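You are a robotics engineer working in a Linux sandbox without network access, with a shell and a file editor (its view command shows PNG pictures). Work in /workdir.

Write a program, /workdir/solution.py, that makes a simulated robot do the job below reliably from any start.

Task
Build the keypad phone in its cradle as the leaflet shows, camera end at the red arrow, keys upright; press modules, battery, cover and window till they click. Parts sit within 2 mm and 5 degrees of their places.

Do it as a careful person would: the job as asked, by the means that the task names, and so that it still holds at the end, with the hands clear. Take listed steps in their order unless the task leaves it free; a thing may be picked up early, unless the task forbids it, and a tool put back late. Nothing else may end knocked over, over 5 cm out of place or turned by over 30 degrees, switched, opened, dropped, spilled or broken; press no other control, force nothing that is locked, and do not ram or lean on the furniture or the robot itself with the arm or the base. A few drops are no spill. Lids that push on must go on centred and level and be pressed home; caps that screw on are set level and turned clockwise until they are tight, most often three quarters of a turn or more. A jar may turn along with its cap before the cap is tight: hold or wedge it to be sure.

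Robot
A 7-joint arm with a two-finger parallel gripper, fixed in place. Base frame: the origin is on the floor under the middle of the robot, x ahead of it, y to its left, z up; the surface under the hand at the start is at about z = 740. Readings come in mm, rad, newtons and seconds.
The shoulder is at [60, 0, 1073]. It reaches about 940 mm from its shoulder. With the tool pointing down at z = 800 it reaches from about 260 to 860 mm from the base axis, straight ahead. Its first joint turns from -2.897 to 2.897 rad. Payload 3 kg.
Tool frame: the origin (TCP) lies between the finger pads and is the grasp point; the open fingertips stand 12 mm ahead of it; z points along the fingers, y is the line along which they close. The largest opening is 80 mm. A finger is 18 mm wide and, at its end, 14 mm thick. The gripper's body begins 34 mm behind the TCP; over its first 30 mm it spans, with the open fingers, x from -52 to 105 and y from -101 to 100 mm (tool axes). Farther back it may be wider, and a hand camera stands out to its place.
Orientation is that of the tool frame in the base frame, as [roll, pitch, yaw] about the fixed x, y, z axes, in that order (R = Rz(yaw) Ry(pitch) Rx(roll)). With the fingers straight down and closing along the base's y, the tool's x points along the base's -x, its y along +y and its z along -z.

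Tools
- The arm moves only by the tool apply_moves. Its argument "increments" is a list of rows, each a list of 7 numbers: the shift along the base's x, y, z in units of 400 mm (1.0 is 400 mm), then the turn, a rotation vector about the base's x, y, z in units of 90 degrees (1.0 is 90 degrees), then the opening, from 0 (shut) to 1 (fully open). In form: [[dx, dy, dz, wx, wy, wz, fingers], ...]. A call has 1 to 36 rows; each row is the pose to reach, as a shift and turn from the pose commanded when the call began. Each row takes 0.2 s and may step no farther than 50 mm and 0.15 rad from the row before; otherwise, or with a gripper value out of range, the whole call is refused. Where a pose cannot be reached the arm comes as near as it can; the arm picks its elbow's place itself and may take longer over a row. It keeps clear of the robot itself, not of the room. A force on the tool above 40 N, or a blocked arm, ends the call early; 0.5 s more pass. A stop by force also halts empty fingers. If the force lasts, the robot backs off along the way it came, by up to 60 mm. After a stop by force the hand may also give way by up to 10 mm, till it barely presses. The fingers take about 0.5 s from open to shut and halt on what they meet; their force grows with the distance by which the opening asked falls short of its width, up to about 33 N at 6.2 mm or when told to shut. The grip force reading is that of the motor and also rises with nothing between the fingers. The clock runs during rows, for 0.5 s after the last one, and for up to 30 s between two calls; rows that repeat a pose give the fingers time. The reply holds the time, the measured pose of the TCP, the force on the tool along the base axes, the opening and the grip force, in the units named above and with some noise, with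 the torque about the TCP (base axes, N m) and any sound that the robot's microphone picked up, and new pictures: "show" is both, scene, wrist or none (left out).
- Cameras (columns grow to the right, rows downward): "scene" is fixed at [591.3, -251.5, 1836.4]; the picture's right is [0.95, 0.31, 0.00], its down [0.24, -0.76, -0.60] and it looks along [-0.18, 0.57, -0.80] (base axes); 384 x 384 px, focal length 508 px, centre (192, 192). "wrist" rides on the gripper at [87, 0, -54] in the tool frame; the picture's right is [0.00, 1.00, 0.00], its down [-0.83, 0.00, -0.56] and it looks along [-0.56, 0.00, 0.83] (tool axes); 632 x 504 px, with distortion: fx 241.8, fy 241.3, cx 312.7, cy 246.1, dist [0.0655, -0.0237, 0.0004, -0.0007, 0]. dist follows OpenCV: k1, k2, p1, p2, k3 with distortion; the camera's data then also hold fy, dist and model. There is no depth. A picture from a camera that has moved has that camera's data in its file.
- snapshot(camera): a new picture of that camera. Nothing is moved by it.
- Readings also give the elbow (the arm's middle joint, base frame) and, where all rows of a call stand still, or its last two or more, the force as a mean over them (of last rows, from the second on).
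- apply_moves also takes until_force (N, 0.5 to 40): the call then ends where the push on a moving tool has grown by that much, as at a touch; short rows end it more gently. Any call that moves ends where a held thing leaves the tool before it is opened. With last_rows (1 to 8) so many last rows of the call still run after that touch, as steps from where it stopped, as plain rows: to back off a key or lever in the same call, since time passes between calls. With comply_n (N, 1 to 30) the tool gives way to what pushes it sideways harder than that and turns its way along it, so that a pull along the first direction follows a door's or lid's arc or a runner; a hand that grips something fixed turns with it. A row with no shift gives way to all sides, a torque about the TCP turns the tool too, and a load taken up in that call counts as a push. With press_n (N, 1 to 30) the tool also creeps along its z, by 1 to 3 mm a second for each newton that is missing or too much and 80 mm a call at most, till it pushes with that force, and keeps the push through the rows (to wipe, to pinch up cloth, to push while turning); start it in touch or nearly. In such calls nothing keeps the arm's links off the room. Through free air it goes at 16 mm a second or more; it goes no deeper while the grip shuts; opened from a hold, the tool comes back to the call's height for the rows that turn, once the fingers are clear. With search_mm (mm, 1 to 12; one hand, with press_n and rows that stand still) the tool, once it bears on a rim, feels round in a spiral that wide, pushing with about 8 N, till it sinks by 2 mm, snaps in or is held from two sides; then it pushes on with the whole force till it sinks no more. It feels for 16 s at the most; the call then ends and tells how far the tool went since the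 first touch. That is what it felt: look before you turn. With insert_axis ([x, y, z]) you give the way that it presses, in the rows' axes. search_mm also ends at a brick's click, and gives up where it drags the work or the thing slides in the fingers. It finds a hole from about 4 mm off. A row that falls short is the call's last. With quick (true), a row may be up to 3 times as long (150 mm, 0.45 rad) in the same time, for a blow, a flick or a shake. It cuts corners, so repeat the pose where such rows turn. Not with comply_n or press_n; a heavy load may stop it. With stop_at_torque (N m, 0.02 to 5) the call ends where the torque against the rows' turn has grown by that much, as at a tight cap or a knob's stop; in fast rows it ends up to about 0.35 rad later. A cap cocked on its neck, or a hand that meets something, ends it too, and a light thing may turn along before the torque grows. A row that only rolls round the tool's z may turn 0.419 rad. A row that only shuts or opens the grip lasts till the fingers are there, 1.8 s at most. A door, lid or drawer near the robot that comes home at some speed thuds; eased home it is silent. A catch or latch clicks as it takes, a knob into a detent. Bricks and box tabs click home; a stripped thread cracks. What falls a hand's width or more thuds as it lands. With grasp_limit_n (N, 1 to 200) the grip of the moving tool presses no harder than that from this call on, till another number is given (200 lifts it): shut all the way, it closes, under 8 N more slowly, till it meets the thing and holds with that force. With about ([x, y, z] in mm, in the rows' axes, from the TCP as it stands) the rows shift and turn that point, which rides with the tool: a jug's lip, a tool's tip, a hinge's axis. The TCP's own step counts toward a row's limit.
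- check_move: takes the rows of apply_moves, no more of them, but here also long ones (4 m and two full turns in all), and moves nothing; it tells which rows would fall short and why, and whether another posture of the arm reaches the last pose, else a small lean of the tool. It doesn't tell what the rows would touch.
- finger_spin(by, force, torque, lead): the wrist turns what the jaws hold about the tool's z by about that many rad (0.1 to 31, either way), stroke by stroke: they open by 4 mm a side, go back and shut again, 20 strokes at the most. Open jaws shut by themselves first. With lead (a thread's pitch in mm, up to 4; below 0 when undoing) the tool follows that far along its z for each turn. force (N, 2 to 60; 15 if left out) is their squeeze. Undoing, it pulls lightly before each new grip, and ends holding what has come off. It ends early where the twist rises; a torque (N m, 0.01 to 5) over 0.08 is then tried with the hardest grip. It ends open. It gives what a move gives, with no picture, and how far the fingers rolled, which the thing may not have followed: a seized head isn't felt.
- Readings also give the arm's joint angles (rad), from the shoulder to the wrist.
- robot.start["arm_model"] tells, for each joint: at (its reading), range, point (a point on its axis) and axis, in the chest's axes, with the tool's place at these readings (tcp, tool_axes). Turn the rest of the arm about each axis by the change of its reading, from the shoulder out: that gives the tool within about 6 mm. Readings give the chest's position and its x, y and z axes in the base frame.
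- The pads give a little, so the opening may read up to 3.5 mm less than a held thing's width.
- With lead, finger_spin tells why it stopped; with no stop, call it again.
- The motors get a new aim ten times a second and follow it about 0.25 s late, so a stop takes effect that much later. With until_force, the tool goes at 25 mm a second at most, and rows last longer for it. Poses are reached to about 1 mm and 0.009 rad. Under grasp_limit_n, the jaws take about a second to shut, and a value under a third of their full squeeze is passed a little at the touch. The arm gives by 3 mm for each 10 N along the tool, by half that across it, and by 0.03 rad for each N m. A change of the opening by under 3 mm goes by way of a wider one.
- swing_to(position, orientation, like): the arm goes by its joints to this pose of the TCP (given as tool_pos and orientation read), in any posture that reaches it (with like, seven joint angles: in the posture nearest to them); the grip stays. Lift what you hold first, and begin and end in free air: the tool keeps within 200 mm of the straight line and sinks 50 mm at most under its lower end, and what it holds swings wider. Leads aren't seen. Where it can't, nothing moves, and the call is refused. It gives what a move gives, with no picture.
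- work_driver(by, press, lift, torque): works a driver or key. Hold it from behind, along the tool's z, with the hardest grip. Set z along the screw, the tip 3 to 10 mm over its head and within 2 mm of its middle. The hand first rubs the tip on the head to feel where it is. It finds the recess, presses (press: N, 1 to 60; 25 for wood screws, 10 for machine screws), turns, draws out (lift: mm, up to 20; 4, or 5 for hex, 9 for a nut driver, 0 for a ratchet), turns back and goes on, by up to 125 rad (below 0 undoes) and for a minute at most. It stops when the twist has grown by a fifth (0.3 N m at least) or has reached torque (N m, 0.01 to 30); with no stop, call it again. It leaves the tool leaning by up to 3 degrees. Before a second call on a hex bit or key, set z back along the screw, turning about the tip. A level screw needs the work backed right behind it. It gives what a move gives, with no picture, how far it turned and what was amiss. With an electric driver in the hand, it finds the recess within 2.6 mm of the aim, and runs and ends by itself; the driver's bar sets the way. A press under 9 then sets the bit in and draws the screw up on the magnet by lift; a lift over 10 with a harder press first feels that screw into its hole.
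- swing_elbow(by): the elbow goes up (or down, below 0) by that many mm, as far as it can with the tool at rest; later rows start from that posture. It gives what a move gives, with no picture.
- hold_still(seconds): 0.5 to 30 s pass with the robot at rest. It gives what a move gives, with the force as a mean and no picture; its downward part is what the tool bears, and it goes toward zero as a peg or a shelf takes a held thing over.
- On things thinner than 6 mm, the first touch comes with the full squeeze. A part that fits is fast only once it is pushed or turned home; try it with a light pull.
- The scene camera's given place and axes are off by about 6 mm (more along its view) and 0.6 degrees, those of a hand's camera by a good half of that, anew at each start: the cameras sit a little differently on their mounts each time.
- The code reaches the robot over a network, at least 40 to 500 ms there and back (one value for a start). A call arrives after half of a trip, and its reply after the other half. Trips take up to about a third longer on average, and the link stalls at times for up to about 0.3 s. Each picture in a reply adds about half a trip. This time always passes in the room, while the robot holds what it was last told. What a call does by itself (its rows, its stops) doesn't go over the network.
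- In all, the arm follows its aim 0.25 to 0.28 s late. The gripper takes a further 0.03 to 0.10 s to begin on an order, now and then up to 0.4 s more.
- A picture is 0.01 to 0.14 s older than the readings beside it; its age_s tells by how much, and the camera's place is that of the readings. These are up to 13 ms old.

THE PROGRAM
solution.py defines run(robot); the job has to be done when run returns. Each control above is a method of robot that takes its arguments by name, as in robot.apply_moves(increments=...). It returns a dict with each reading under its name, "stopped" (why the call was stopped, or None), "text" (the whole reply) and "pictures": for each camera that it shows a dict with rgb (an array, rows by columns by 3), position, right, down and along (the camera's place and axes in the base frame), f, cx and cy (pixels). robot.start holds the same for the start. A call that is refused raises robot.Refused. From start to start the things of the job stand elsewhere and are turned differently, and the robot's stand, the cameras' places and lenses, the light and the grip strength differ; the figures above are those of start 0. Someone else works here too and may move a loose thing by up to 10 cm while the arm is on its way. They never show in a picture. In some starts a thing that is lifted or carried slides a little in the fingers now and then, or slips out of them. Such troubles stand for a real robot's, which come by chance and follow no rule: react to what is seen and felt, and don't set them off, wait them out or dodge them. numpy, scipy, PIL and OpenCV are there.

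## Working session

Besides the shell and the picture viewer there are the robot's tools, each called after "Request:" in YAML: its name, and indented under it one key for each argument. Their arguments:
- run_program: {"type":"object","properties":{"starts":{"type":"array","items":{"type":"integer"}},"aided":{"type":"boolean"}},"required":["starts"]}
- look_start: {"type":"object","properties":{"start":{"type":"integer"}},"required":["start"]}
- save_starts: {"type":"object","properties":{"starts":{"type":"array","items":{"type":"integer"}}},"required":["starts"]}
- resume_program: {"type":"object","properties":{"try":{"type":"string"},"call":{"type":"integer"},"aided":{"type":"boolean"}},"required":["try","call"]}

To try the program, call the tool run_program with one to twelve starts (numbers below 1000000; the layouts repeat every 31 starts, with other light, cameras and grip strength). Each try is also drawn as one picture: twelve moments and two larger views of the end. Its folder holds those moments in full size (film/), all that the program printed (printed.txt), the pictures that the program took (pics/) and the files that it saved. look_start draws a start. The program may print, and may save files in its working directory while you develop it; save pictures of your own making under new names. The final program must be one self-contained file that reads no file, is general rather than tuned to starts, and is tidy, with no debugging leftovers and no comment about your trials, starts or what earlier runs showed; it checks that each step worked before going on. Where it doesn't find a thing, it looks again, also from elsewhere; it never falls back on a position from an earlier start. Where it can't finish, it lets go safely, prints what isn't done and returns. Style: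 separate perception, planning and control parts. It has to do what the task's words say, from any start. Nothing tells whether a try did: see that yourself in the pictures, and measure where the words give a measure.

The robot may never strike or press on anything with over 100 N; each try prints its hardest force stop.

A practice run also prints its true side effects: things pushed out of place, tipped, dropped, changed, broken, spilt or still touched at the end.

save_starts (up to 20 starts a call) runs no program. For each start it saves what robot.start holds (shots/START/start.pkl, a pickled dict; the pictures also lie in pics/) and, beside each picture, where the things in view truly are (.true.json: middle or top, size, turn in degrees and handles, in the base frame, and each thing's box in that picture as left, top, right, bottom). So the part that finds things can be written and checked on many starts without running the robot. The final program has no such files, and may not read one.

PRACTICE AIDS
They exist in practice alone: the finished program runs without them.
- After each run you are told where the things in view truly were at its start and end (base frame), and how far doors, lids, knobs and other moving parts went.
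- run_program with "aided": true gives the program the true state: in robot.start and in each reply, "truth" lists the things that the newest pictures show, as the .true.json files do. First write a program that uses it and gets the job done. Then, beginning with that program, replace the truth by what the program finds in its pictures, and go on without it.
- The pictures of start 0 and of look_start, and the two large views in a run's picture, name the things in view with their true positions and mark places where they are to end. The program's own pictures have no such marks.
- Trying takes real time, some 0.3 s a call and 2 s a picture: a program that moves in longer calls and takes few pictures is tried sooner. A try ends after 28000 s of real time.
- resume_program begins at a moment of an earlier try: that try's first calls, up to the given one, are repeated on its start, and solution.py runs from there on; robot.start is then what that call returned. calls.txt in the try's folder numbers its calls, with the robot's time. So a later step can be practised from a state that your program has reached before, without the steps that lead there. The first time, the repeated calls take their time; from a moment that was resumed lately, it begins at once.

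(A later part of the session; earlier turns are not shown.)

View /workdir/view/scenes0.png

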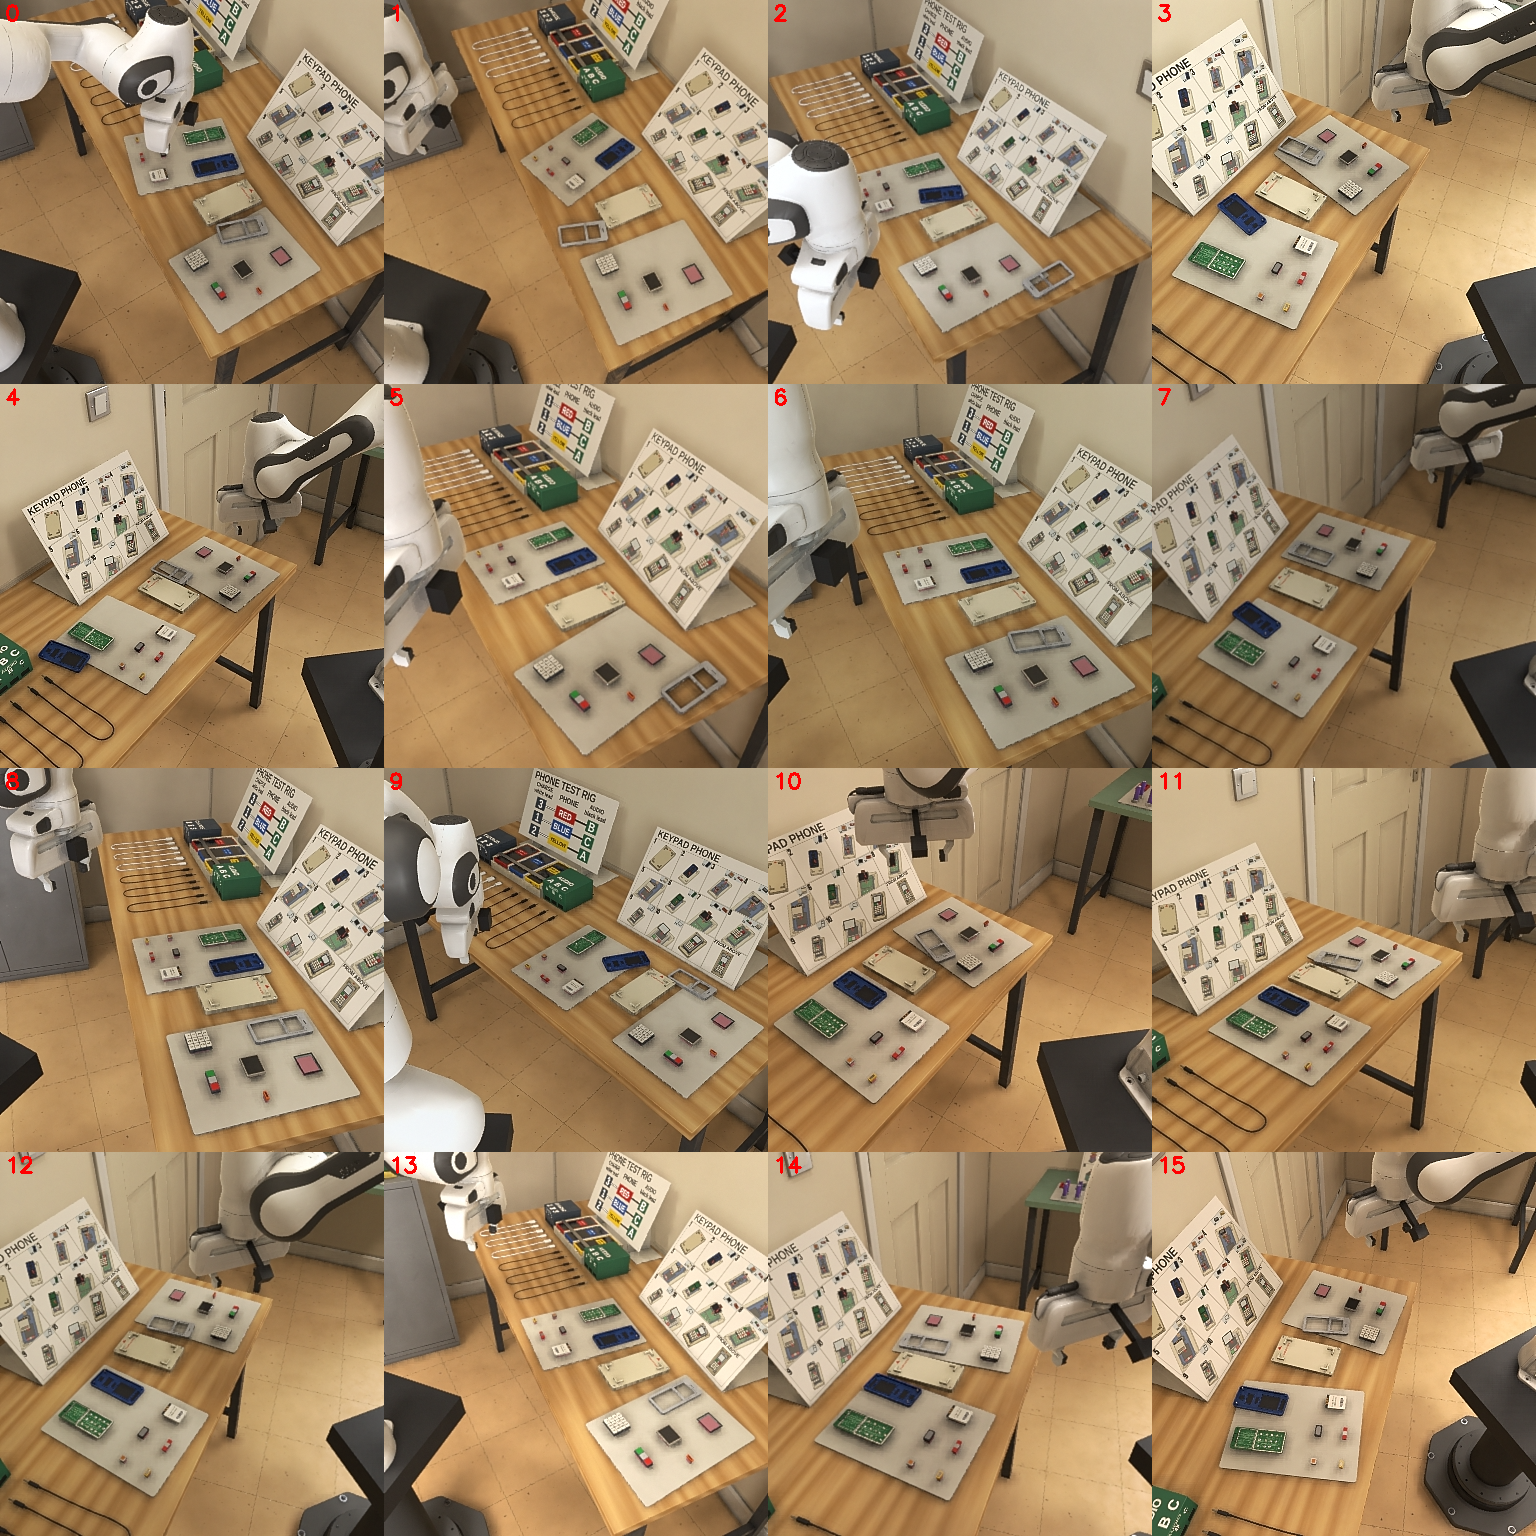

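View /workdir/view/scenes1.png

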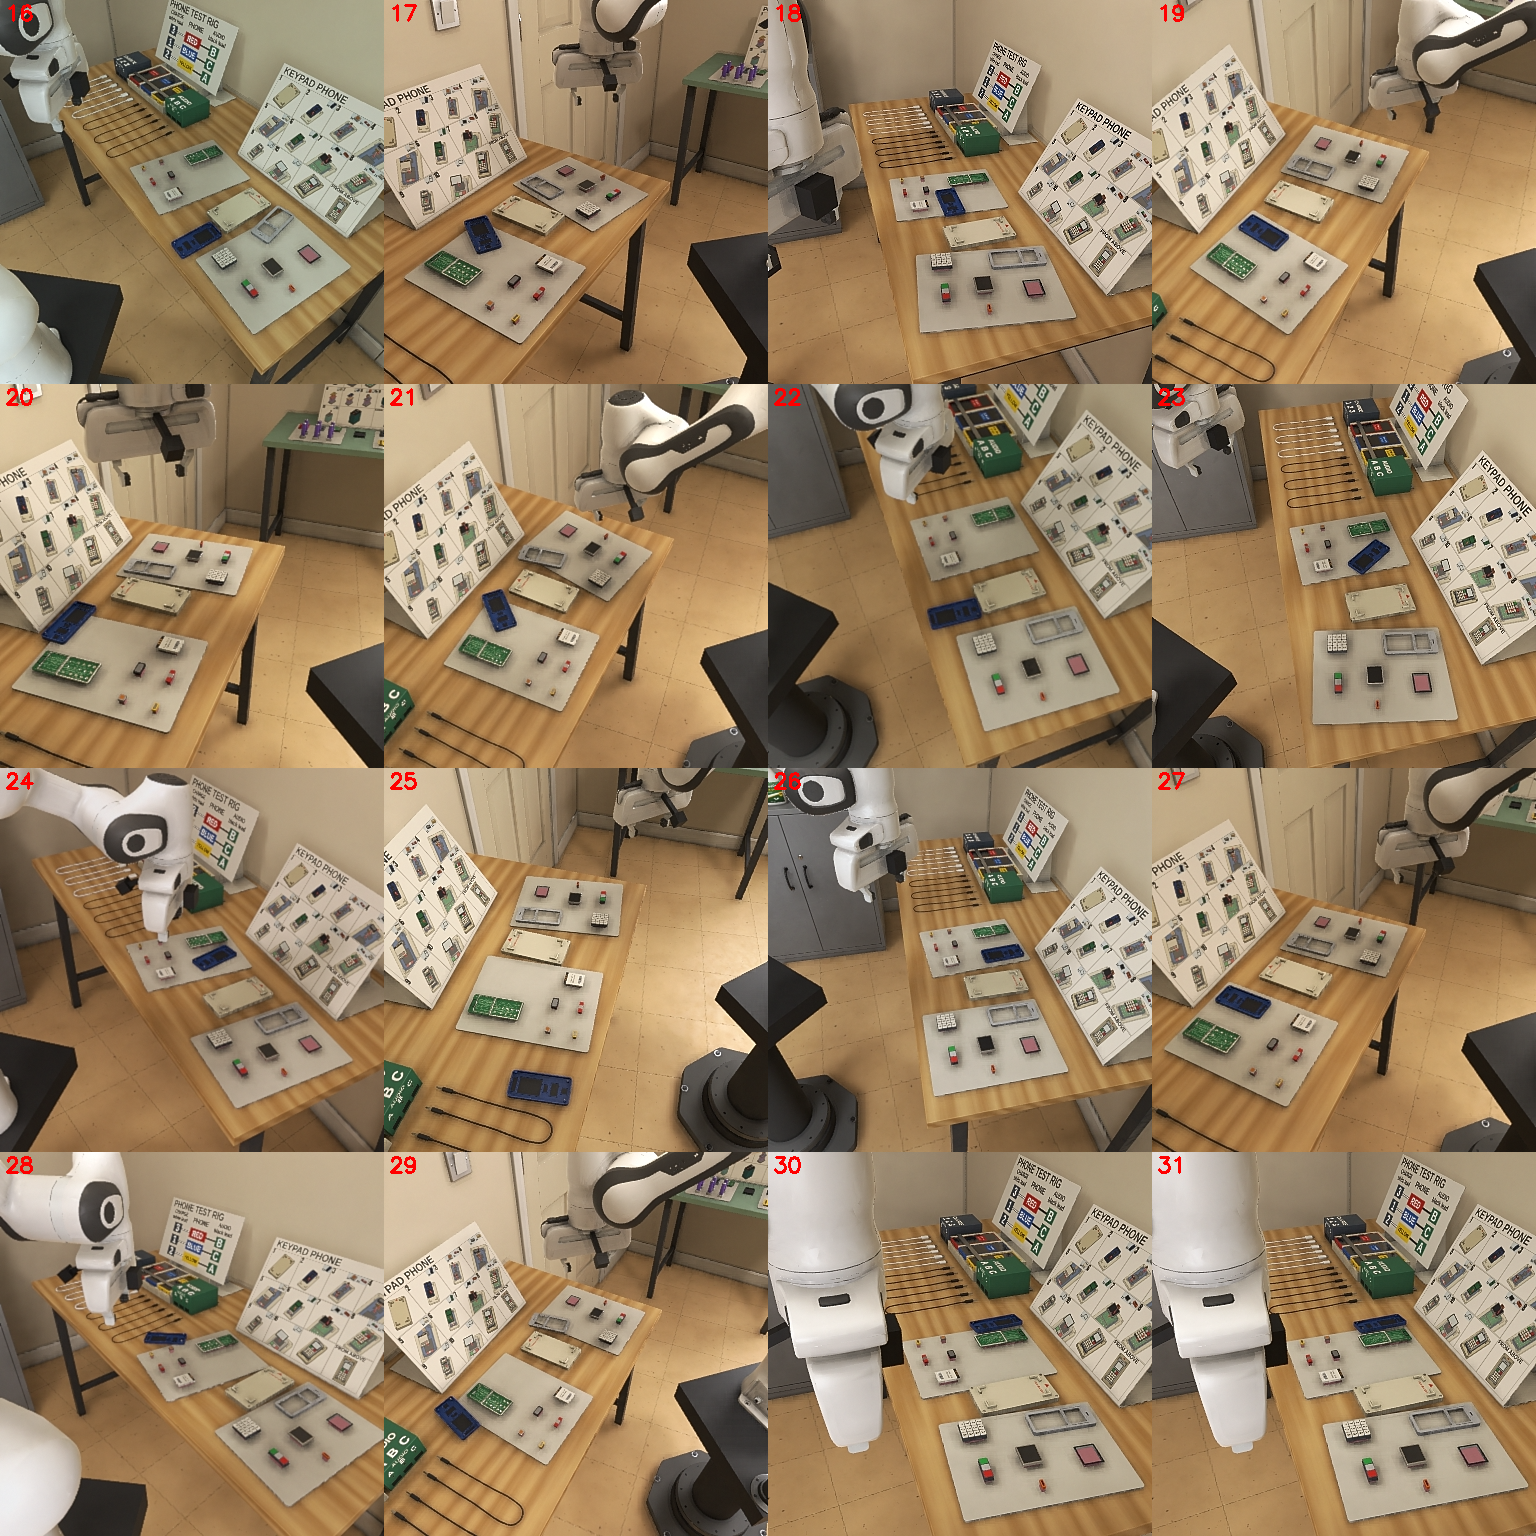

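```bash
cd /workdir && cat > dev/summ2.py <<'E'
import json,pickle,numpy as np
def truth(s):
    T={}
    for c in ['scene','wrist']:
        for t in json.load(open(f'shots/{s}/pics/000_{c}.true.json'))['things']:
            T[t['name']+(str(t['centre']) if t['name']=='parts board' else '')]=t
    return T
def rel(a,b):
    y=np.radians(a['yaw']);d=np.array(b['centre'][:2])-a['centre'][:2]
    return np.round([d[0]*np.cos(y)+d[1]*np.sin(y),-d[0]*np.sin(y)+d[1]*np.cos(y)]).astype(int).tolist(),int(b['yaw']-a['yaw'])
for s in range(31):
    T=truth(s)
    f=lambda n:(T[n]['centre'],T[n]['yaw'],T[n]['tilt']) if n in T else None
    print(s,'shell',f('back shell'),'cover',f('front cover'),'mb',f('main board'),'disp',f('display'),'leaf',f('leaflet'))
for s in range(0,31,3):
    T=truth(s)
    print(s,[rel(T['flat battery'],T[n]) for n in ['main board','loudspeaker','charging port','square camera','vibration motor'] if n in T],[rel(T['display'],T[n]) for n in ['number keypad','call keypad','earpiece','screen window'] if n in T])
print(truth(10)['leaflet'])
E
python3 dev/summ2.py
```

```text
0 shell ([387.0, 632.0, 751.0], -57.0, 0) cover ([510.0, 449.0, 750.0], -58.0, 0) mb ([327.0, 724.0, 756.0], -57.0, 0) disp ([541.0, 336.0, 757.0], -40.0, 0) leaf None
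1 shell ([331.0, 722.0, 751.0], -28.0, 0) cover ([330.0, 436.0, 748.0], -62.0, 6) mb ([233.0, 772.0, 756.0], -28.0, 0) disp ([529.0, 367.0, 757.0], -47.0, 0) leaf None
2 shell ([354.0, 720.0, 751.0], -65.0, 0) cover ([693.0, 495.0, 748.0], 140.0, 5) mb ([272.0, 814.0, 756.0], -50.0, 0) disp ([512.0, 452.0, 757.0], -42.0, 0) leaf None
3 shell ([461.0, 681.0, 751.0], 123.0, 0) cover ([632.0, 503.0, 750.0], 135.0, 0) mb ([345.0, 746.0, 756.0], -38.0, 0) disp ([572.0, 387.0, 757.0], -58.0, 0) leaf None
4 shell ([257.0, 806.0, 750.0], -34.0, 6) cover ([540.0, 504.0, 749.0], 134.0, 5) mb ([309.0, 740.0, 756.0], -41.0, 0) disp ([528.0, 343.0, 757.0], -50.0, 0) leaf None
5 shell ([415.0, 703.0, 751.0], -44.0, 0) cover ([740.0, 397.0, 748.0], -40.0, 5) mb ([336.0, 779.0, 756.0], -44.0, 0) disp ([577.0, 378.0, 757.0], -36.0, 0) leaf None
6 shell ([466.0, 625.0, 751.0], -50.0, 0) cover ([639.0, 440.0, 750.0], -59.0, 0) mb ([394.0, 709.0, 756.0], -50.0, 0) disp ([652.0, 336.0, 757.0], -45.0, 0) leaf None
7 shell ([415.0, 623.0, 751.0], 123.0, 0) cover ([609.0, 436.0, 750.0], -44.0, 0) mb ([335.0, 674.0, 756.0], -49.0, 0) disp ([605.0, 316.0, 757.0], -44.0, 0) leaf None
8 shell ([373.0, 649.0, 751.0], -44.0, 0) cover ([539.0, 509.0, 750.0], -45.0, 0) mb ([294.0, 726.0, 756.0], -44.0, 0) disp ([533.0, 388.0, 757.0], -45.0, 0) leaf None
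9 shell ([412.0, 709.0, 751.0], 108.0, 0) cover ([581.0, 625.0, 748.0], -135.0, 4) mb ([301.0, 784.0, 756.0], -43.0, 0) disp ([552.0, 431.0, 757.0], -45.0, 0) leaf None
10 shell ([360.0, 578.0, 751.0], -46.0, 0) cover ([488.0, 395.0, 750.0], 112.0, 0) mb ([283.0, 657.0, 756.0], -46.0, 0) disp ([512.0, 303.0, 757.0], -54.0, 0) leaf ([640.0, 613.0, 873.0], -47.0, 0)
11 shell ([454.0, 699.0, 751.0], -45.0, 0) cover ([603.0, 539.0, 750.0], -32.0, 0) mb ([377.0, 777.0, 756.0], -45.0, 0) disp ([600.0, 423.0, 757.0], -51.0, 0) leaf None
12 shell ([436.0, 628.0, 751.0], -52.0, 0) cover ([586.0, 442.0, 750.0], 140.0, 0) mb ([368.0, 715.0, 756.0], -52.0, 0) disp ([617.0, 325.0, 757.0], -46.0, 0) leaf None
13 shell ([446.0, 549.0, 751.0], -47.0, 0) cover ([639.0, 399.0, 750.0], -38.0, 0) mb ([371.0, 630.0, 756.0], -47.0, 0) disp ([646.0, 278.0, 757.0], -38.0, 0) leaf None
14 shell ([492.0, 614.0, 751.0], 129.0, 0) cover ([617.0, 490.0, 750.0], -40.0, 0) mb ([409.0, 699.0, 756.0], -50.0, 0) disp ([619.0, 369.0, 757.0], -40.0, 0) leaf None
15 shell ([316.0, 675.0, 751.0], -41.0, 0) cover ([442.0, 433.0, 750.0], 146.0, 0) mb ([225.0, 718.0, 756.0], -36.0, 0) disp ([467.0, 337.0, 757.0], -51.0, 0) leaf None
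16 shell ([318.0, 369.0, 746.0], 134.0, 0) cover ([508.0, 447.0, 750.0], 146.0, 0) mb ([290.0, 694.0, 756.0], -52.0, 0) disp ([506.0, 309.0, 757.0], -48.0, 0) leaf None
17 shell ([291.0, 670.0, 751.0], 104.0, 0) cover ([461.0, 506.0, 750.0], -57.0, 0) mb ([186.0, 730.0, 756.0], -44.0, 0) disp ([429.0, 390.0, 757.0], -57.0, 0) leaf ([564.0, 740.0, 873.0], -45.0, 0)
18 shell ([430.0, 571.0, 751.0], -136.0, 0) cover ([676.0, 440.0, 750.0], -55.0, 0) mb ([421.0, 697.0, 756.0], -49.0, 0) disp ([648.0, 322.0, 757.0], -55.0, 0) leaf None
19 shell ([413.0, 669.0, 751.0], -54.0, 0) cover ([597.0, 495.0, 750.0], -42.0, 0) mb ([349.0, 758.0, 756.0], -54.0, 0) disp ([596.0, 375.0, 757.0], -42.0, 0) leaf None
20 shell ([466.0, 602.0, 751.0], 45.0, 0) cover ([590.0, 385.0, 750.0], -40.0, 0) mb ([333.0, 630.0, 756.0], -41.0, 0) disp ([593.0, 265.0, 757.0], -40.0, 0) leaf ([682.0, 593.0, 873.0], -43.0, 0)
21 shell ([425.0, 648.0, 751.0], 94.0, 0) cover ([570.0, 493.0, 750.0], -35.0, 0) mb ([314.0, 705.0, 756.0], -43.0, 0) disp ([548.0, 356.0, 757.0], -56.0, 0) leaf None
22 shell ([431.0, 336.0, 746.0], -48.0, 0) cover ([657.0, 401.0, 750.0], -48.0, 0) mb ([390.0, 662.0, 756.0], -45.0, 0) disp ([643.0, 281.0, 757.0], -48.0, 0) leaf None
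23 shell ([245.0, 676.0, 751.0], -9.0, 0) cover ([464.0, 496.0, 750.0], -55.0, 0) mb ([188.0, 766.0, 756.0], -43.0, 0) disp ([436.0, 378.0, 757.0], -55.0, 0) leaf None
24 shell ([394.0, 628.0, 751.0], 143.0, 0) cover ([606.0, 429.0, 750.0], -49.0, 0) mb ([352.0, 701.0, 756.0], -54.0, 0) disp ([591.0, 309.0, 757.0], -49.0, 0) leaf None
25 shell ([143.0, 712.0, 746.0], 143.0, 0) cover ([586.0, 503.0, 750.0], -37.0, 0) mb ([357.0, 720.0, 756.0], -40.0, 0) disp ([597.0, 383.0, 757.0], -37.0, 0) leaf None
26 shell ([512.0, 612.0, 751.0], -41.0, 0) cover ([648.0, 417.0, 750.0], -45.0, 0) mb ([429.0, 685.0, 756.0], -41.0, 0) disp ([640.0, 297.0, 757.0], -45.0, 0) leaf None
27 shell ([410.0, 659.0, 751.0], -45.0, 0) cover ([559.0, 453.0, 750.0], -41.0, 0) mb ([332.0, 737.0, 756.0], -45.0, 0) disp ([560.0, 333.0, 757.0], -41.0, 0) leaf None
28 shell ([104.0, 720.0, 749.0], -91.0, 3) cover ([476.0, 481.0, 750.0], -48.0, 0) mb ([261.0, 699.0, 756.0], -56.0, 0) disp ([462.0, 362.0, 757.0], -48.0, 0) leaf None
29 shell ([226.0, 805.0, 750.0], -60.0, 5) cover ([494.0, 500.0, 749.0], -36.0, 5) mb ([253.0, 719.0, 756.0], -48.0, 0) disp ([486.0, 342.0, 757.0], -47.0, 0) leaf ([533.0, 764.0, 873.0], -44.0, 0)
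30 shell ([854.0, 371.0, 750.0], 93.0, 7) cover ([843.0, 1.0, 750.0], -95.0, 0) mb ([837.0, 295.0, 756.0], -91.0, 0) disp ([747.0, -72.0, 757.0], -95.0, 0) leaf None
0 [([-109, 160], 0), ([-74, 30], 0), ([-75, -30], 0), ([-145, 31], 0)] [([-80, -80], 0), ([15, -80], 0), ([65, 0], 0), ([19, 100], 0)]
3 [([-111, 160], 0), ([-75, 29], 0), ([-75, -31], 0), ([-145, 29], 0), ([-145, -31], 0)] [([-80, -81], 0), ([16, -81], 0), ([65, 1], 0), ([19, 100], 0)]
6 [([-111, 159], 0), ([-75, 29], 0), ([-75, -31], 0)] [([-79, -81], 0), ([16, -81], 0), ([65, 0], 0), ([20, 100], 0)]
9 [([-110, 160], 0), ([-75, 30], 0), ([-75, -30], 0), ([-145, 31], 0), ([-145, -30], 0)] [([-81, -81], 0), ([15, -80], 0), ([19, 100], 0)]
12 [([-109, 160], 0), ([-75, 31], 0), ([-75, -29], 0), ([-145, 31], 0), ([-145, -29], 0)] [([-81, -79], 0), ([15, -80], 0), ([65, 0], 0), ([21, 101], 0)]
15 [([-111, 159], 0), ([-76, 29], 0), ([-75, -31], 0), ([-144, 29], 0)] [([-80, -80], 0), ([15, -80], 0), ([65, 0], 0), ([20, 100], 0)]
18 [([-110, 160], 0), ([-75, 29], 0)] [([-80, -79], 0), ([15, -80], 0), ([65, 1], 0), ([20, 101], 0)]
21 [([-111, 159], 0), ([-75, 30], 0), ([-75, -31], 0), ([-145, 28], 0)] [([-80, -81], 0), ([16, -81], 0), ([65, 0], 0), ([19, 99], 0)]
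24 [([-109, 161], 0), ([-74, 30], 0), ([-75, -30], 0), ([-144, 31], 0)] [([-80, -80], 0), ([15, -80], 0), ([65, 0], 0), ([20, 101], 0)]
27 [([-110, 160], 0), ([-75, 30], 0), ([-74, -30], 0), ([-145, 29], 0), ([-145, -30], 0)] [([-80, -80], 0), ([15, -80], 0), ([65, 0], 0), ([20, 100], 0)]
30 [([-111, 159], 0), ([-75, 30], 0), ([-74, -30], 0), ([-145, 29], 0), ([-144, -31], 0)] [([-79, -80], 0), ([15, -80], 0), ([65, 1], 0), ([19, 100], 0)]
{'name': 'leaflet', 'centre': [640.0, 613.0, 873.0], 'size': [420.0, 193.0, 265.0], 'yaw': -47.0, 'tilt': 0, 'foot_top_z': [740.0, 1005.0], 'box': [298, 189, 660, 490]}
```

```bash
cd /workdir && cat > dev/base.py <<'E'
import numpy as np, cv2, pickle, time
from scipy.spatial.transform import Rotation as Rot

CAM_AT=np.array([87.,0,-54]); 
def down_pose(yaw, lean=0.0):
    """tool pointing down, tool x along heading yaw (rad); lean about tool y"""
    x=np.array([np.cos(yaw),np.sin(yaw),0]); z=np.array([0,0,-1.]); y=np.cross(z,x)
    return np.column_stack([x,y,z])@Rot.from_rotvec([0,lean,0]).as_matrix()
class Arm:
    def __init__(s,robot):
        s.r=robot; s.last=robot.start; s.sync(); s.g=min(1,s.last['finger_gap']/80); s.log=[]
    def sync(s):
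        s.p=np.array(s.last['tool_pos'],float); s.R=Rot.from_euler('xyz',s.last['orientation']).as_matrix()
    @property
    def pos(s): return np.array(s.last['tool_pos'],float)
    @property
    def rot(s): return Rot.from_euler('xyz',s.last['orientation']).as_matrix()
    def go(s,p=None,R=None,g=None,step=45,turn=0.14,hold=0,show=None,**kw):
        p=s.p if p is None else np.array(p,float); R=s.R if R is None else R
        g=s.g if g is None else g
        while True:
            d=p-s.p; w=Rot.from_matrix(R@s.R.T).as_rotvec()
            n=max(1,int(np.ceil(max(np.linalg.norm(d)/step,np.linalg.norm(w)/turn))))
            m=min(n,36-hold)
            rows=[list(d*i/n/400)+list(w*i/n/(np.pi/2))+[g] for i in range(1,m+1)]
            if m==n: rows+= [rows[-1]]*hold
            k=dict(kw)
            if show and m==n: k['show']=show
            s.last=s.r.apply_moves(increments=[[float(v) for v in r] for r in rows],**k)
            s.g=g
            if s.last['stopped']:
                print('STOP',s.last['stopped']); s.sync(); return s.last
            s.p=s.p+d*m/n; s.R=Rot.from_rotvec(w*m/n).as_matrix()@s.R
            if m==n: return s.last
    def cam_to(s,c,R,**kw):
        return s.go(np.array(c)-R@CAM_AT,R,**kw)
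def tr(rep,name,k=0):
    return [t for t in rep['truth'] if t['name']==name][k]
E
cat > dev/ex1.py <<'E'
def run(robot):
    a=Arm(robot)
    print(robot.start['truth'])
    L=np.array([640.,613,873]); y=np.radians(-47)
    ex=np.array([np.cos(y),np.sin(y),0]); ey=np.array([-np.sin(y),np.cos(y),0]); ez=np.array([0,0,1.])
    t=np.radians(36); up=ey*np.sin(t)+ez*np.cos(t); n=-ey*np.cos(t)+ez*np.sin(t)
    R=down_pose(y-np.pi/2,np.radians(-20))
    print(R[:,2],R@np.array([-0.56,0,0.83]),n)
    out=[]
    r=a.cam_to(L+n*260,R,show='wrist',hold=2); print(r['text']); print(r['truth']); out.append(r)
    for v in (70,-10,-90):
        for u in ((-150,-50,50,150) if v!=-10 else (150,50,-50,-150)):
            r=a.cam_to(L+n*135+ex*u+up*v,R,show='wrist',hold=2); out.append(r); print(u,v,r['tool_pos'],a.p)
    pickle.dump(out,open('out.pkl','wb'))
E
cat dev/base.py dev/ex1.py > solution.py
```

```text
(no output)
```

Request:
run_program:
  starts: [10]
  aided: true

```text
start 10: the program ran to its end; ended at 25 s after 13 calls; force stops 0; side effects: none; picture: runs/004_start10/film.png
truly, at the start (base frame, mm): back shell middle [360.0, 578.0, 751.0], turned -46.0 degrees; main board middle [283.0, 657.0, 756.0], turned -46.0 degrees; number keypad middle [401.0, 321.0, 758.0], turned -54.0 degrees; call keypad middle [456.0, 244.0, 758.0], turned -54.0 degrees; charging port middle [171.0, 499.0, 756.0], turned -46.0 degrees; flat battery middle [245.0, 466.0, 757.0], turned -46.0 degrees; vibration motor middle [122.0, 550.0, 756.0], turned -46.0 degrees; loudspeaker middle [214.0, 541.0, 756.0], turned -46.0 degrees; square camera middle [165.0, 591.0, 756.0], turned -46.0 degrees; display middle [512.0, 303.0, 757.0], turned -54.0 degrees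; earpiece middle [550.0, 250.0, 757.0], turned -54.0 degrees; front cover middle [488.0, 395.0, 750.0], turned 112.0 degrees; screen window middle [605.0, 345.0, 755.0], turned -54.0 degrees; parts board middle [259.0, 574.0, 747.0], turned -46.0 degrees; parts board middle [517.0, 322.0, 747.0], turned -54.0 degrees; leaflet middle [640.0, 613.0, 873.0], turned -47.0 degrees
truly, at the end (base frame, mm): back shell middle [360.0, 578.0, 751.0], turned -46.0 degrees; main board middle [283.0, 657.0, 756.0], turned -46.0 degrees; number keypad middle [401.0, 321.0, 758.0], turned -54.0 degrees; call keypad middle [456.0, 244.0, 758.0], turned -54.0 degrees; charging port middle [171.0, 499.0, 756.0], turned -46.0 degrees; flat battery middle [245.0, 466.0, 757.0], turned -46.0 degrees; vibration motor middle [122.0, 550.0, 756.0], turned -46.0 degrees; loudspeaker middle [214.0, 541.0, 756.0], turned -46.0 degrees; square camera middle [165.0, 591.0, 756.0], turned -46.0 degrees; display middle [512.0, 303.0, 757.0], turned -54.0 degrees; front cover middle [488.0, 395.0, 750.0], turned 112.0 degrees; screen window middle [605.0, 345.0, 755.0], turned -54.0 degrees; leaflet middle [640.0, 613.0, 873.0], turned -47.0 degrees; parts board middle [517.0, 322.0, 747.0], turned -54.0 degrees
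244.0, 758.0], 'size': [46.0, 16.0, 9.0], 'yaw': -54.0, 'tilt': 0, 'foot_top_z': [754.0, 763.0]}, {'name': 'charging port', 'centre': [171.0, 499.0, 756.0], 'size': [28.0, 9.0, 5.0], 'yaw': -46.0, 'tilt': 0, 'foot_top_z': [754.0, 759.0]}, {'name': 'flat battery', 'centre': [245.0, 466.0, 757.0], 'size': [34.0, 46.0, 5.0], 'yaw': -46.0, 'tilt': 0, 'foot_top_z': [754.0, 759.0]}, {'name': 'vibration motor', 'centre': [122.0, 550.0, 756.0], 'size': [15.0, 8.0, 5.0], 'yaw': -46.0, 'tilt': 0, 'foot_top_z': [754.0, 759.0]}, {'name': 'loudspeaker', 'centre': [214.0, 541.0, 756.0], 'size': [26.0, 15.0, 5.0], 'yaw': -46.0, 'tilt': 0, 'foot_top_z': [754.0, 759.0]}, {'name': 'square camera', 'centre': [165.0, 591.0, 756.0], 'size': [12.0, 12.0, 5.0], 'yaw': -46.0, 'tilt': 0, 'foot_top_z': [754.0, 759.0]}, {'name': 'display', 'centre': [512.0, 303.0, 757.0], 'size': [42.0, 36.0, 6.0], 'yaw': -54.0, 'tilt': 0, 'foot_top_z': [754.0, 760.0]}, {'name': 'front cover', 'centre': [488.0, 395.0, 750.0], 'size': [56.0, 124.0, 10.0], 'yaw': 112.0, 'tilt': 0, 'foot_top_z': [745.0, 755.0]}, {'name': 'screen window', 'centre': [605.0, 345.0, 755.0], 'size': [44.0, 38.0, 2.0], 'yaw': -54.0, 'tilt': 0, 'foot_top_z': [754.0, 756.0]}, {'name': 'leaflet', 'centre': [640.0, 613.0, 873.0], 'size': [420.0, 193.0, 265.0], 'yaw': -47.0, 'tilt': 0, 'foot_top_z': [740.0, 1005.0]}, {'name': 'parts board', 'centre': [517.0, 322.0, 747.0], 'size': [220.0, 300.0, 14.0], 'yaw': -54.0, 'tilt': 0, 'foot_top_z': [740.0, 754.0]}, {'name': 'parts board', 'centre': [259.0, 574.0, 747.0], 'size': [220.0, 300.0, 14.0], 'yaw': -46.0, 'tilt': 0, 'foot_top_z': [740.0, 754.0]}]
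-150 70 [562.3, 706.2, 988.6] [561.21328152 744.62931559 987.99454961]
-50 70 [628.9, 631.5, 990.5] [629.41311752 671.49394543 987.99454961]
50 70 [699.0, 556.5, 989.2] [697.61295353 598.35857527 987.99454961]
150 70 [768.7, 484.4, 988.4] [765.81278953 525.22320511 987.99454961]
150 -10 [732.8, 452.3, 925.7] [731.42247593 493.15371885 923.27319006]
50 -10 [663.6, 525.4, 926.0] [663.22263993 566.28908902 923.27319006]
-50 -10 [595.4, 598.1, 928.1] [595.02280392 639.42445918 923.27319006]
-150 -10 [527.5, 672.5, 925.7] [526.82296791 712.55982934 923.27319006]
-150 -90 [494.1, 639.2, 862.9] [492.43265431 680.49034309 858.55183051]
-50 -90 [561.9, 565.0, 861.4] [560.63249032 607.35497293 858.55183051]
50 -90 [628.3, 492.9, 861.7] [628.83232633 534.21960277 858.55183051]
150 -90 [698.0, 418.4, 859.8] [697.03216233 461.0842326  858.55183051]
```

```bash
cd /workdir && ls -R runs/004_start10 | head -60; head -c 6000 runs/004_start10/printed.txt | cut -c1-600 | grep -v "^\[{"; cat runs/004_start10/calls.txt | cut -c1-300
```

```text
runs/004_start10:
calls.txt
film
film.png
out.pkl
pics
printed.txt
solution.py

runs/004_start10/film:
00_0s.png
01_0s.png
02_7s.png
03_7s.png
04_12s.png
05_12s.png
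06_17s.png
07_17s.png
08_23s.png
09_23s.png
10_25s.png
11_25s.png

runs/004_start10/pics:
000_scene.json
000_scene.png
000_wrist.json
000_wrist.png
001_wrist.json
001_wrist.png
002_wrist.json
002_wrist.png
003_wrist.json
003_wrist.png
005_wrist.json
005_wrist.png
006_wrist.json
006_wrist.png
007_wrist.json
007_wrist.png
009_wrist.json
009_wrist.png
010_wrist.json
010_wrist.png
011_wrist.json
011_wrist.png
013_wrist.json
013_wrist.png
014_wrist.json
014_wrist.png
015_wrist.json
015_wrist.png
017_wrist.json
017_wrist.png
[ 0.2501377   0.23325718 -0.93969262] [ 0.59247299  0.55249    -0.58841359] [-0.59167757 -0.55174826  0.58778525]
time_s: 2.3
tool_pos: [561.0, 538.4, 1005.3]
orientation: [-3.14, 0.351, -2.389]
contact_force: [-0.9, -0.4, 0.5]
mean force: [0.79, 0.45, 0.09]
moment: [0.01, 0.02, -0.01]
finger_gap: 80.1
gripper_force: 0.2
joint angles: [0.785, 0.475, 0.044, 1.691, -0.077, 0.628, 0.124]
elbow: [210.7, 156.3, 1315.9]
joints allow a turn about the tool's z of: [2.443, -4.189]
chest position: [-0.0, 0.0, 1073.2]
chest axes: [[1.0, 0.0, 0.0], [0.0, 1.0, 0.0], [0.0, 0.0, 1.0]]
-150 70 [562.3, 706.2, 988.6] [561.21328152 744.62931559 987.99454961]
-50 70 [628.9, 631.5, 990.5] [629.41311752 671.49394543 987.99454961]
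50 70 [699.0, 556.5, 989.2] [697.61295353 598.35857527 987.99454961]
150 70 [768.7, 484.4, 988.4] [765.81278953 525.22320511 987.99454961]
150 -10 [732.8, 452.3, 925.7] [731.42247593 493.15371885 923.27319006]
50 -10 [663.6, 525.4, 926.0] [663.22263993 566.28908902 923.27319006]
-50 -10 [595.4, 598.1, 928.1] [595.02280392 639.42445918 923.27319006]
-150 -10 [527.5, 672.5, 925.7] [526.82296791 712.55982934 923.27319006]
-150 -90 [494.1, 639.2, 862.9] [492.43265431 680.49034309 858.55183051]
-50 -90 [561.9, 565.0, 861.4] [560.63249032 607.35497293 858.55183051]
50 -90 [628.3, 492.9, 861.7] [628.83232633 534.21960277 858.55183051]
150 -90 [698.0, 418.4, 859.8] [697.03216233 461.0842326  858.55183051]
1 2.3 s apply_moves
2 4.4 s apply_moves
3 6.3 s apply_moves
4 8.2 s apply_moves
5 10.0 s apply_moves
6 11.7 s apply_moves
7 13.5 s apply_moves
8 15.3 s apply_moves
9 17.2 s apply_moves
10 18.8 s apply_moves
11 20.6 s apply_moves
12 22.5 s apply_moves
13 24.3 s apply_moves
```

View /workdir/runs/004_start10/film.png

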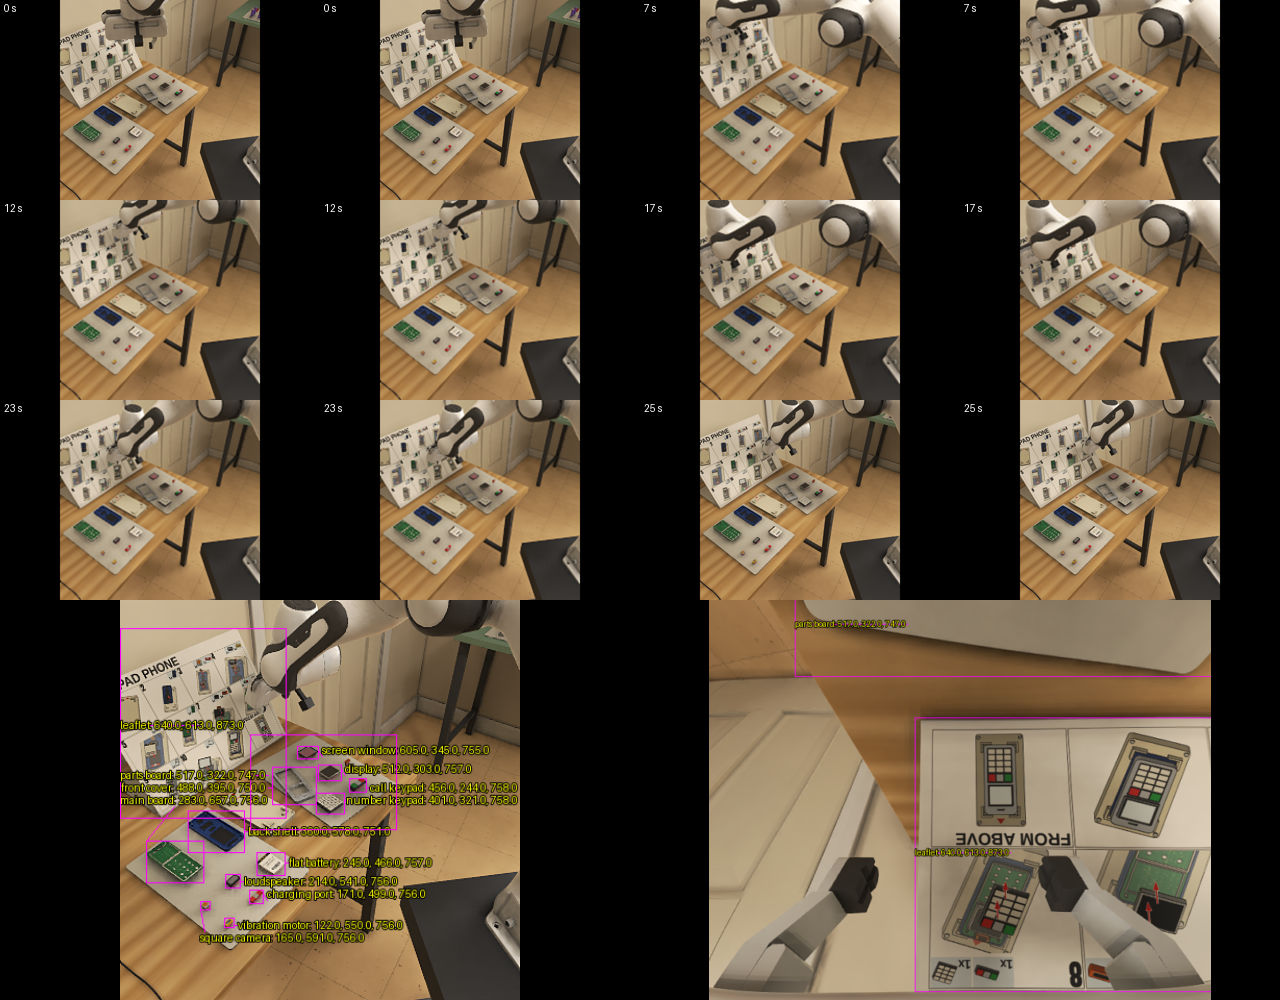

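```bash
cd /workdir && cat > dev/vis.py <<'E'
import numpy as np, cv2, pickle
def project(pic,P):
    P=np.asarray(P,float)-np.asarray(pic['position'])
    z=P@np.asarray(pic['along']); x=P@np.asarray(pic['right'])/z; y=P@np.asarray(pic['down'])/z
    if 'dist' in pic:
        k1,k2,p1,p2,k3=pic['dist']; r2=x*x+y*y; k=1+k1*r2+k2*r2*r2+k3*r2**3
        x,y=x*k+2*p1*x*y+p2*(r2+2*x*x), y*k+p1*(r2+2*y*y)+2*p2*x*y
        bad=(z<=0)|(r2>3.2); x=np.where(bad,1e3,x)
    return np.stack([pic['cx']+pic['f']*x,pic['cy']+pic.get('fy',pic['f'])*y],-1)
def ortho(pic,c,ex,ey,w,h,s,interp=cv2.INTER_CUBIC):
    """w,h in mm, s px/mm; ey up"""
    u=(np.arange(int(w*s))-(int(w*s)-1)/2)/s; v=-(np.arange(int(h*s))-(int(h*s)-1)/2)/s
    P=np.asarray(c)+u[None,:,None]*np.asarray(ex)+v[:,None,None]*np.asarray(ey)
    q=project(pic,P).astype(np.float32)
    return cv2.remap(pic['rgb'],q[...,0],q[...,1],interp)
def axes(deg):
    y=np.radians(deg); return np.array([np.cos(y),np.sin(y),0]),np.array([-np.sin(y),np.cos(y),0])
def save(n,im): cv2.imwrite('/workdir/view/'+n+'.png',im[...,::-1] if im.ndim==3 else im)
def grid(ims,nc):
    h=max(i.shape[0] for i in ims); w=max(i.shape[1] for i in ims)
    ims=[np.pad(i if i.ndim==3 else np.dstack([i]*3),((0,h-i.shape[0]),(0,w-i.shape[1]),(0,0))) for i in ims]
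    while len(ims)%nc: ims.append(np.zeros_like(ims[0]))
    return np.vstack([np.hstack(ims[i:i+nc]) for i in range(0,len(ims),nc)])
E
python3 - <<'E'
import sys; sys.path.insert(0,'/workdir/dev')
from vis import *
o=pickle.load(open('/workdir/runs/004_start10/out.pkl','rb'))
print(o[1]['text'])
ims=[cv2.resize(r['pictures']['wrist']['rgb'][::-1,::-1][150:504,80:560],None,fx=1,fy=1) for r in o[1:]]
ims=ims[:4]+ims[4:8][::-1]+ims[8:]
save('leaf',grid(ims,4))
E
```

```text
time_s: 4.4
tool_pos: [562.3, 706.2, 988.6]
orientation: [-3.14, 0.351, -2.389]
contact_force: [0.9, -0.1, 0.3]
moment: [0.0, -0.01, -0.06]
finger_gap: 80.1
gripper_force: 0.1
joint angles: [0.955, 1.155, 0.035, 0.553, -0.12, 1.093, 0.25]
elbow: [244.0, 263.7, 1126.9]
out of reach, approached as far as the arm can: row 5 (row 5: the arm is stretched; short by 41.0 mm and 0.0 rad)
joints allow a turn about the tool's z of: [1.92, -3.84]
chest position: [-0.0, 0.0, 1073.2]
chest axes: [[1.0, 0.0001, 0.0], [-0.0001, 1.0, 0.0], [0.0, 0.0, 1.0]]
```

View /workdir/view/leaf.png

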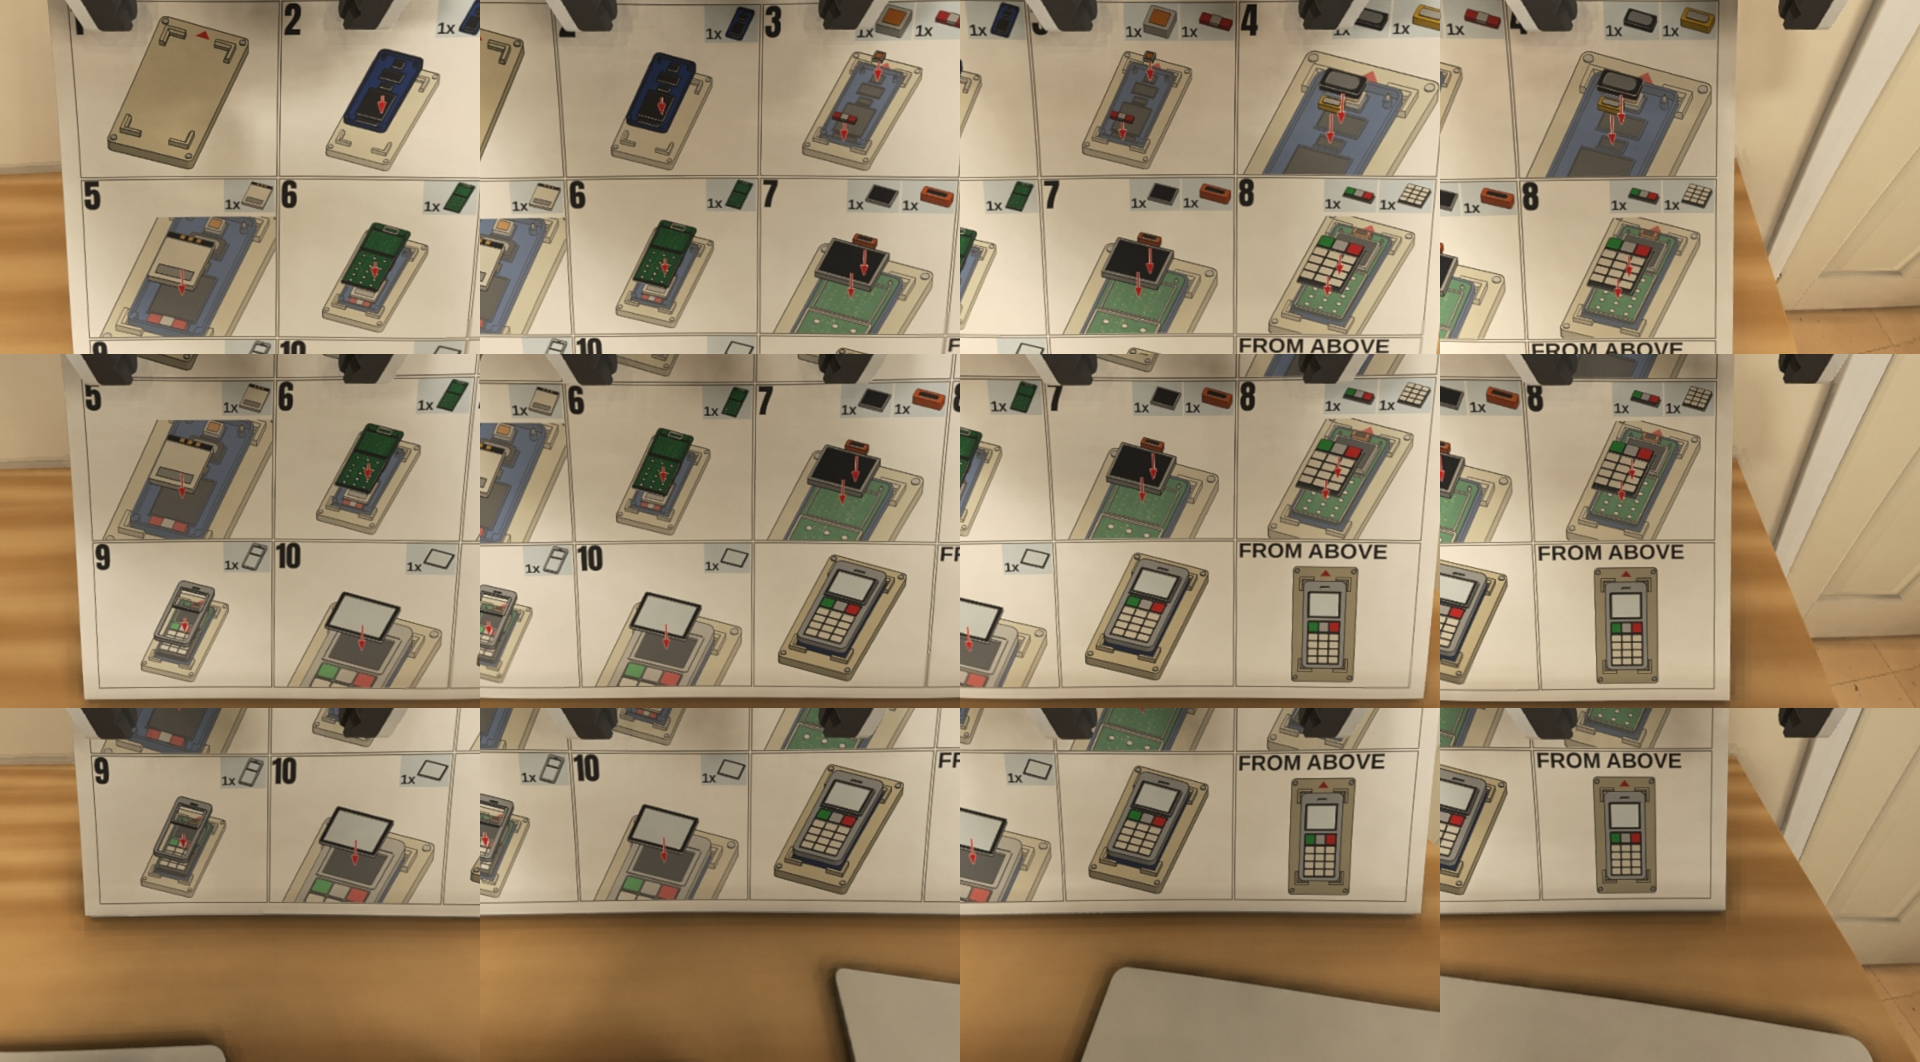

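```bash
cd /workdir && python3 - <<'E'
import sys; sys.path.insert(0,'/workdir/dev')
from vis import *
im=cv2.imread('/workdir/view/leaf.png')[...,::-1]
boxes=[(80,0,280,180),(760,0,960,180),(1235,0,1435,180),(85,178,285,340),(275,178,475,340),(755,178,955,340),(1235,178,1435,340),(85,750,285,910),(1235,748,1435,910)]
save('leafz',grid([cv2.resize(im[b[1]:b[3],b[0]:b[2]],None,fx=3,fy=3,interpolation=cv2.INTER_CUBIC) for b in boxes],3))
E
python3 - <<'E'
s=open('/workdir/dev/base.py').read()
s=s.replace("if s.last['stopped']:\n                print('STOP',s.last['stopped'])","if s.last['stopped'] or 'out of reach' in s.last['text']:\n                print('STOP',s.last['stopped'],[l for l in s.last['text'].split('\\n') if 'reach' in l])")
open('/workdir/dev/base.py','w').write(s)
E
cat > dev/ex2.py <<'E'
def run(robot):
    a=Arm(robot)
    T={t['name']:t for t in robot.start['truth']}
    out=[]
    lean=np.radians(34)
    def look(name,c,yaw,h):
        R=down_pose(np.radians(yaw-90),lean)
        r=a.cam_to(np.array([c[0],c[1],c[2]+h]),R,show='wrist',hold=3); out.append((name,c,yaw,r)); print(name,r['tool_pos'],a.p,r['pictures']['wrist']['along'])
    look('A',[259,574,745],-46,260)
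    look('back shell',T['back shell']['centre'],-46,135)
    look('main board',T['main board']['centre'],-46,135)
    for n in ['square camera','vibration motor','charging port','loudspeaker','flat battery']:
        look(n,T[n]['centre'],-46,125)
    look('cradle',[425,480,750],-46,150)
    look('cradle',[425,480,750],-46,260)
    look('front cover',T['front cover']['centre'],-68,135)
    for n,c in [('number keypad',[401,321,758]),('call keypad',[456,244,758]),('display',[512,303,757]),('earpiece',[550,250,757]),('window',[605,345,755])]:
        look(n,c,-54,125)
    pickle.dump(out,open('out.pkl','wb'))
E
cat dev/base.py dev/ex2.py > solution.py
```

```text
(no output)
```

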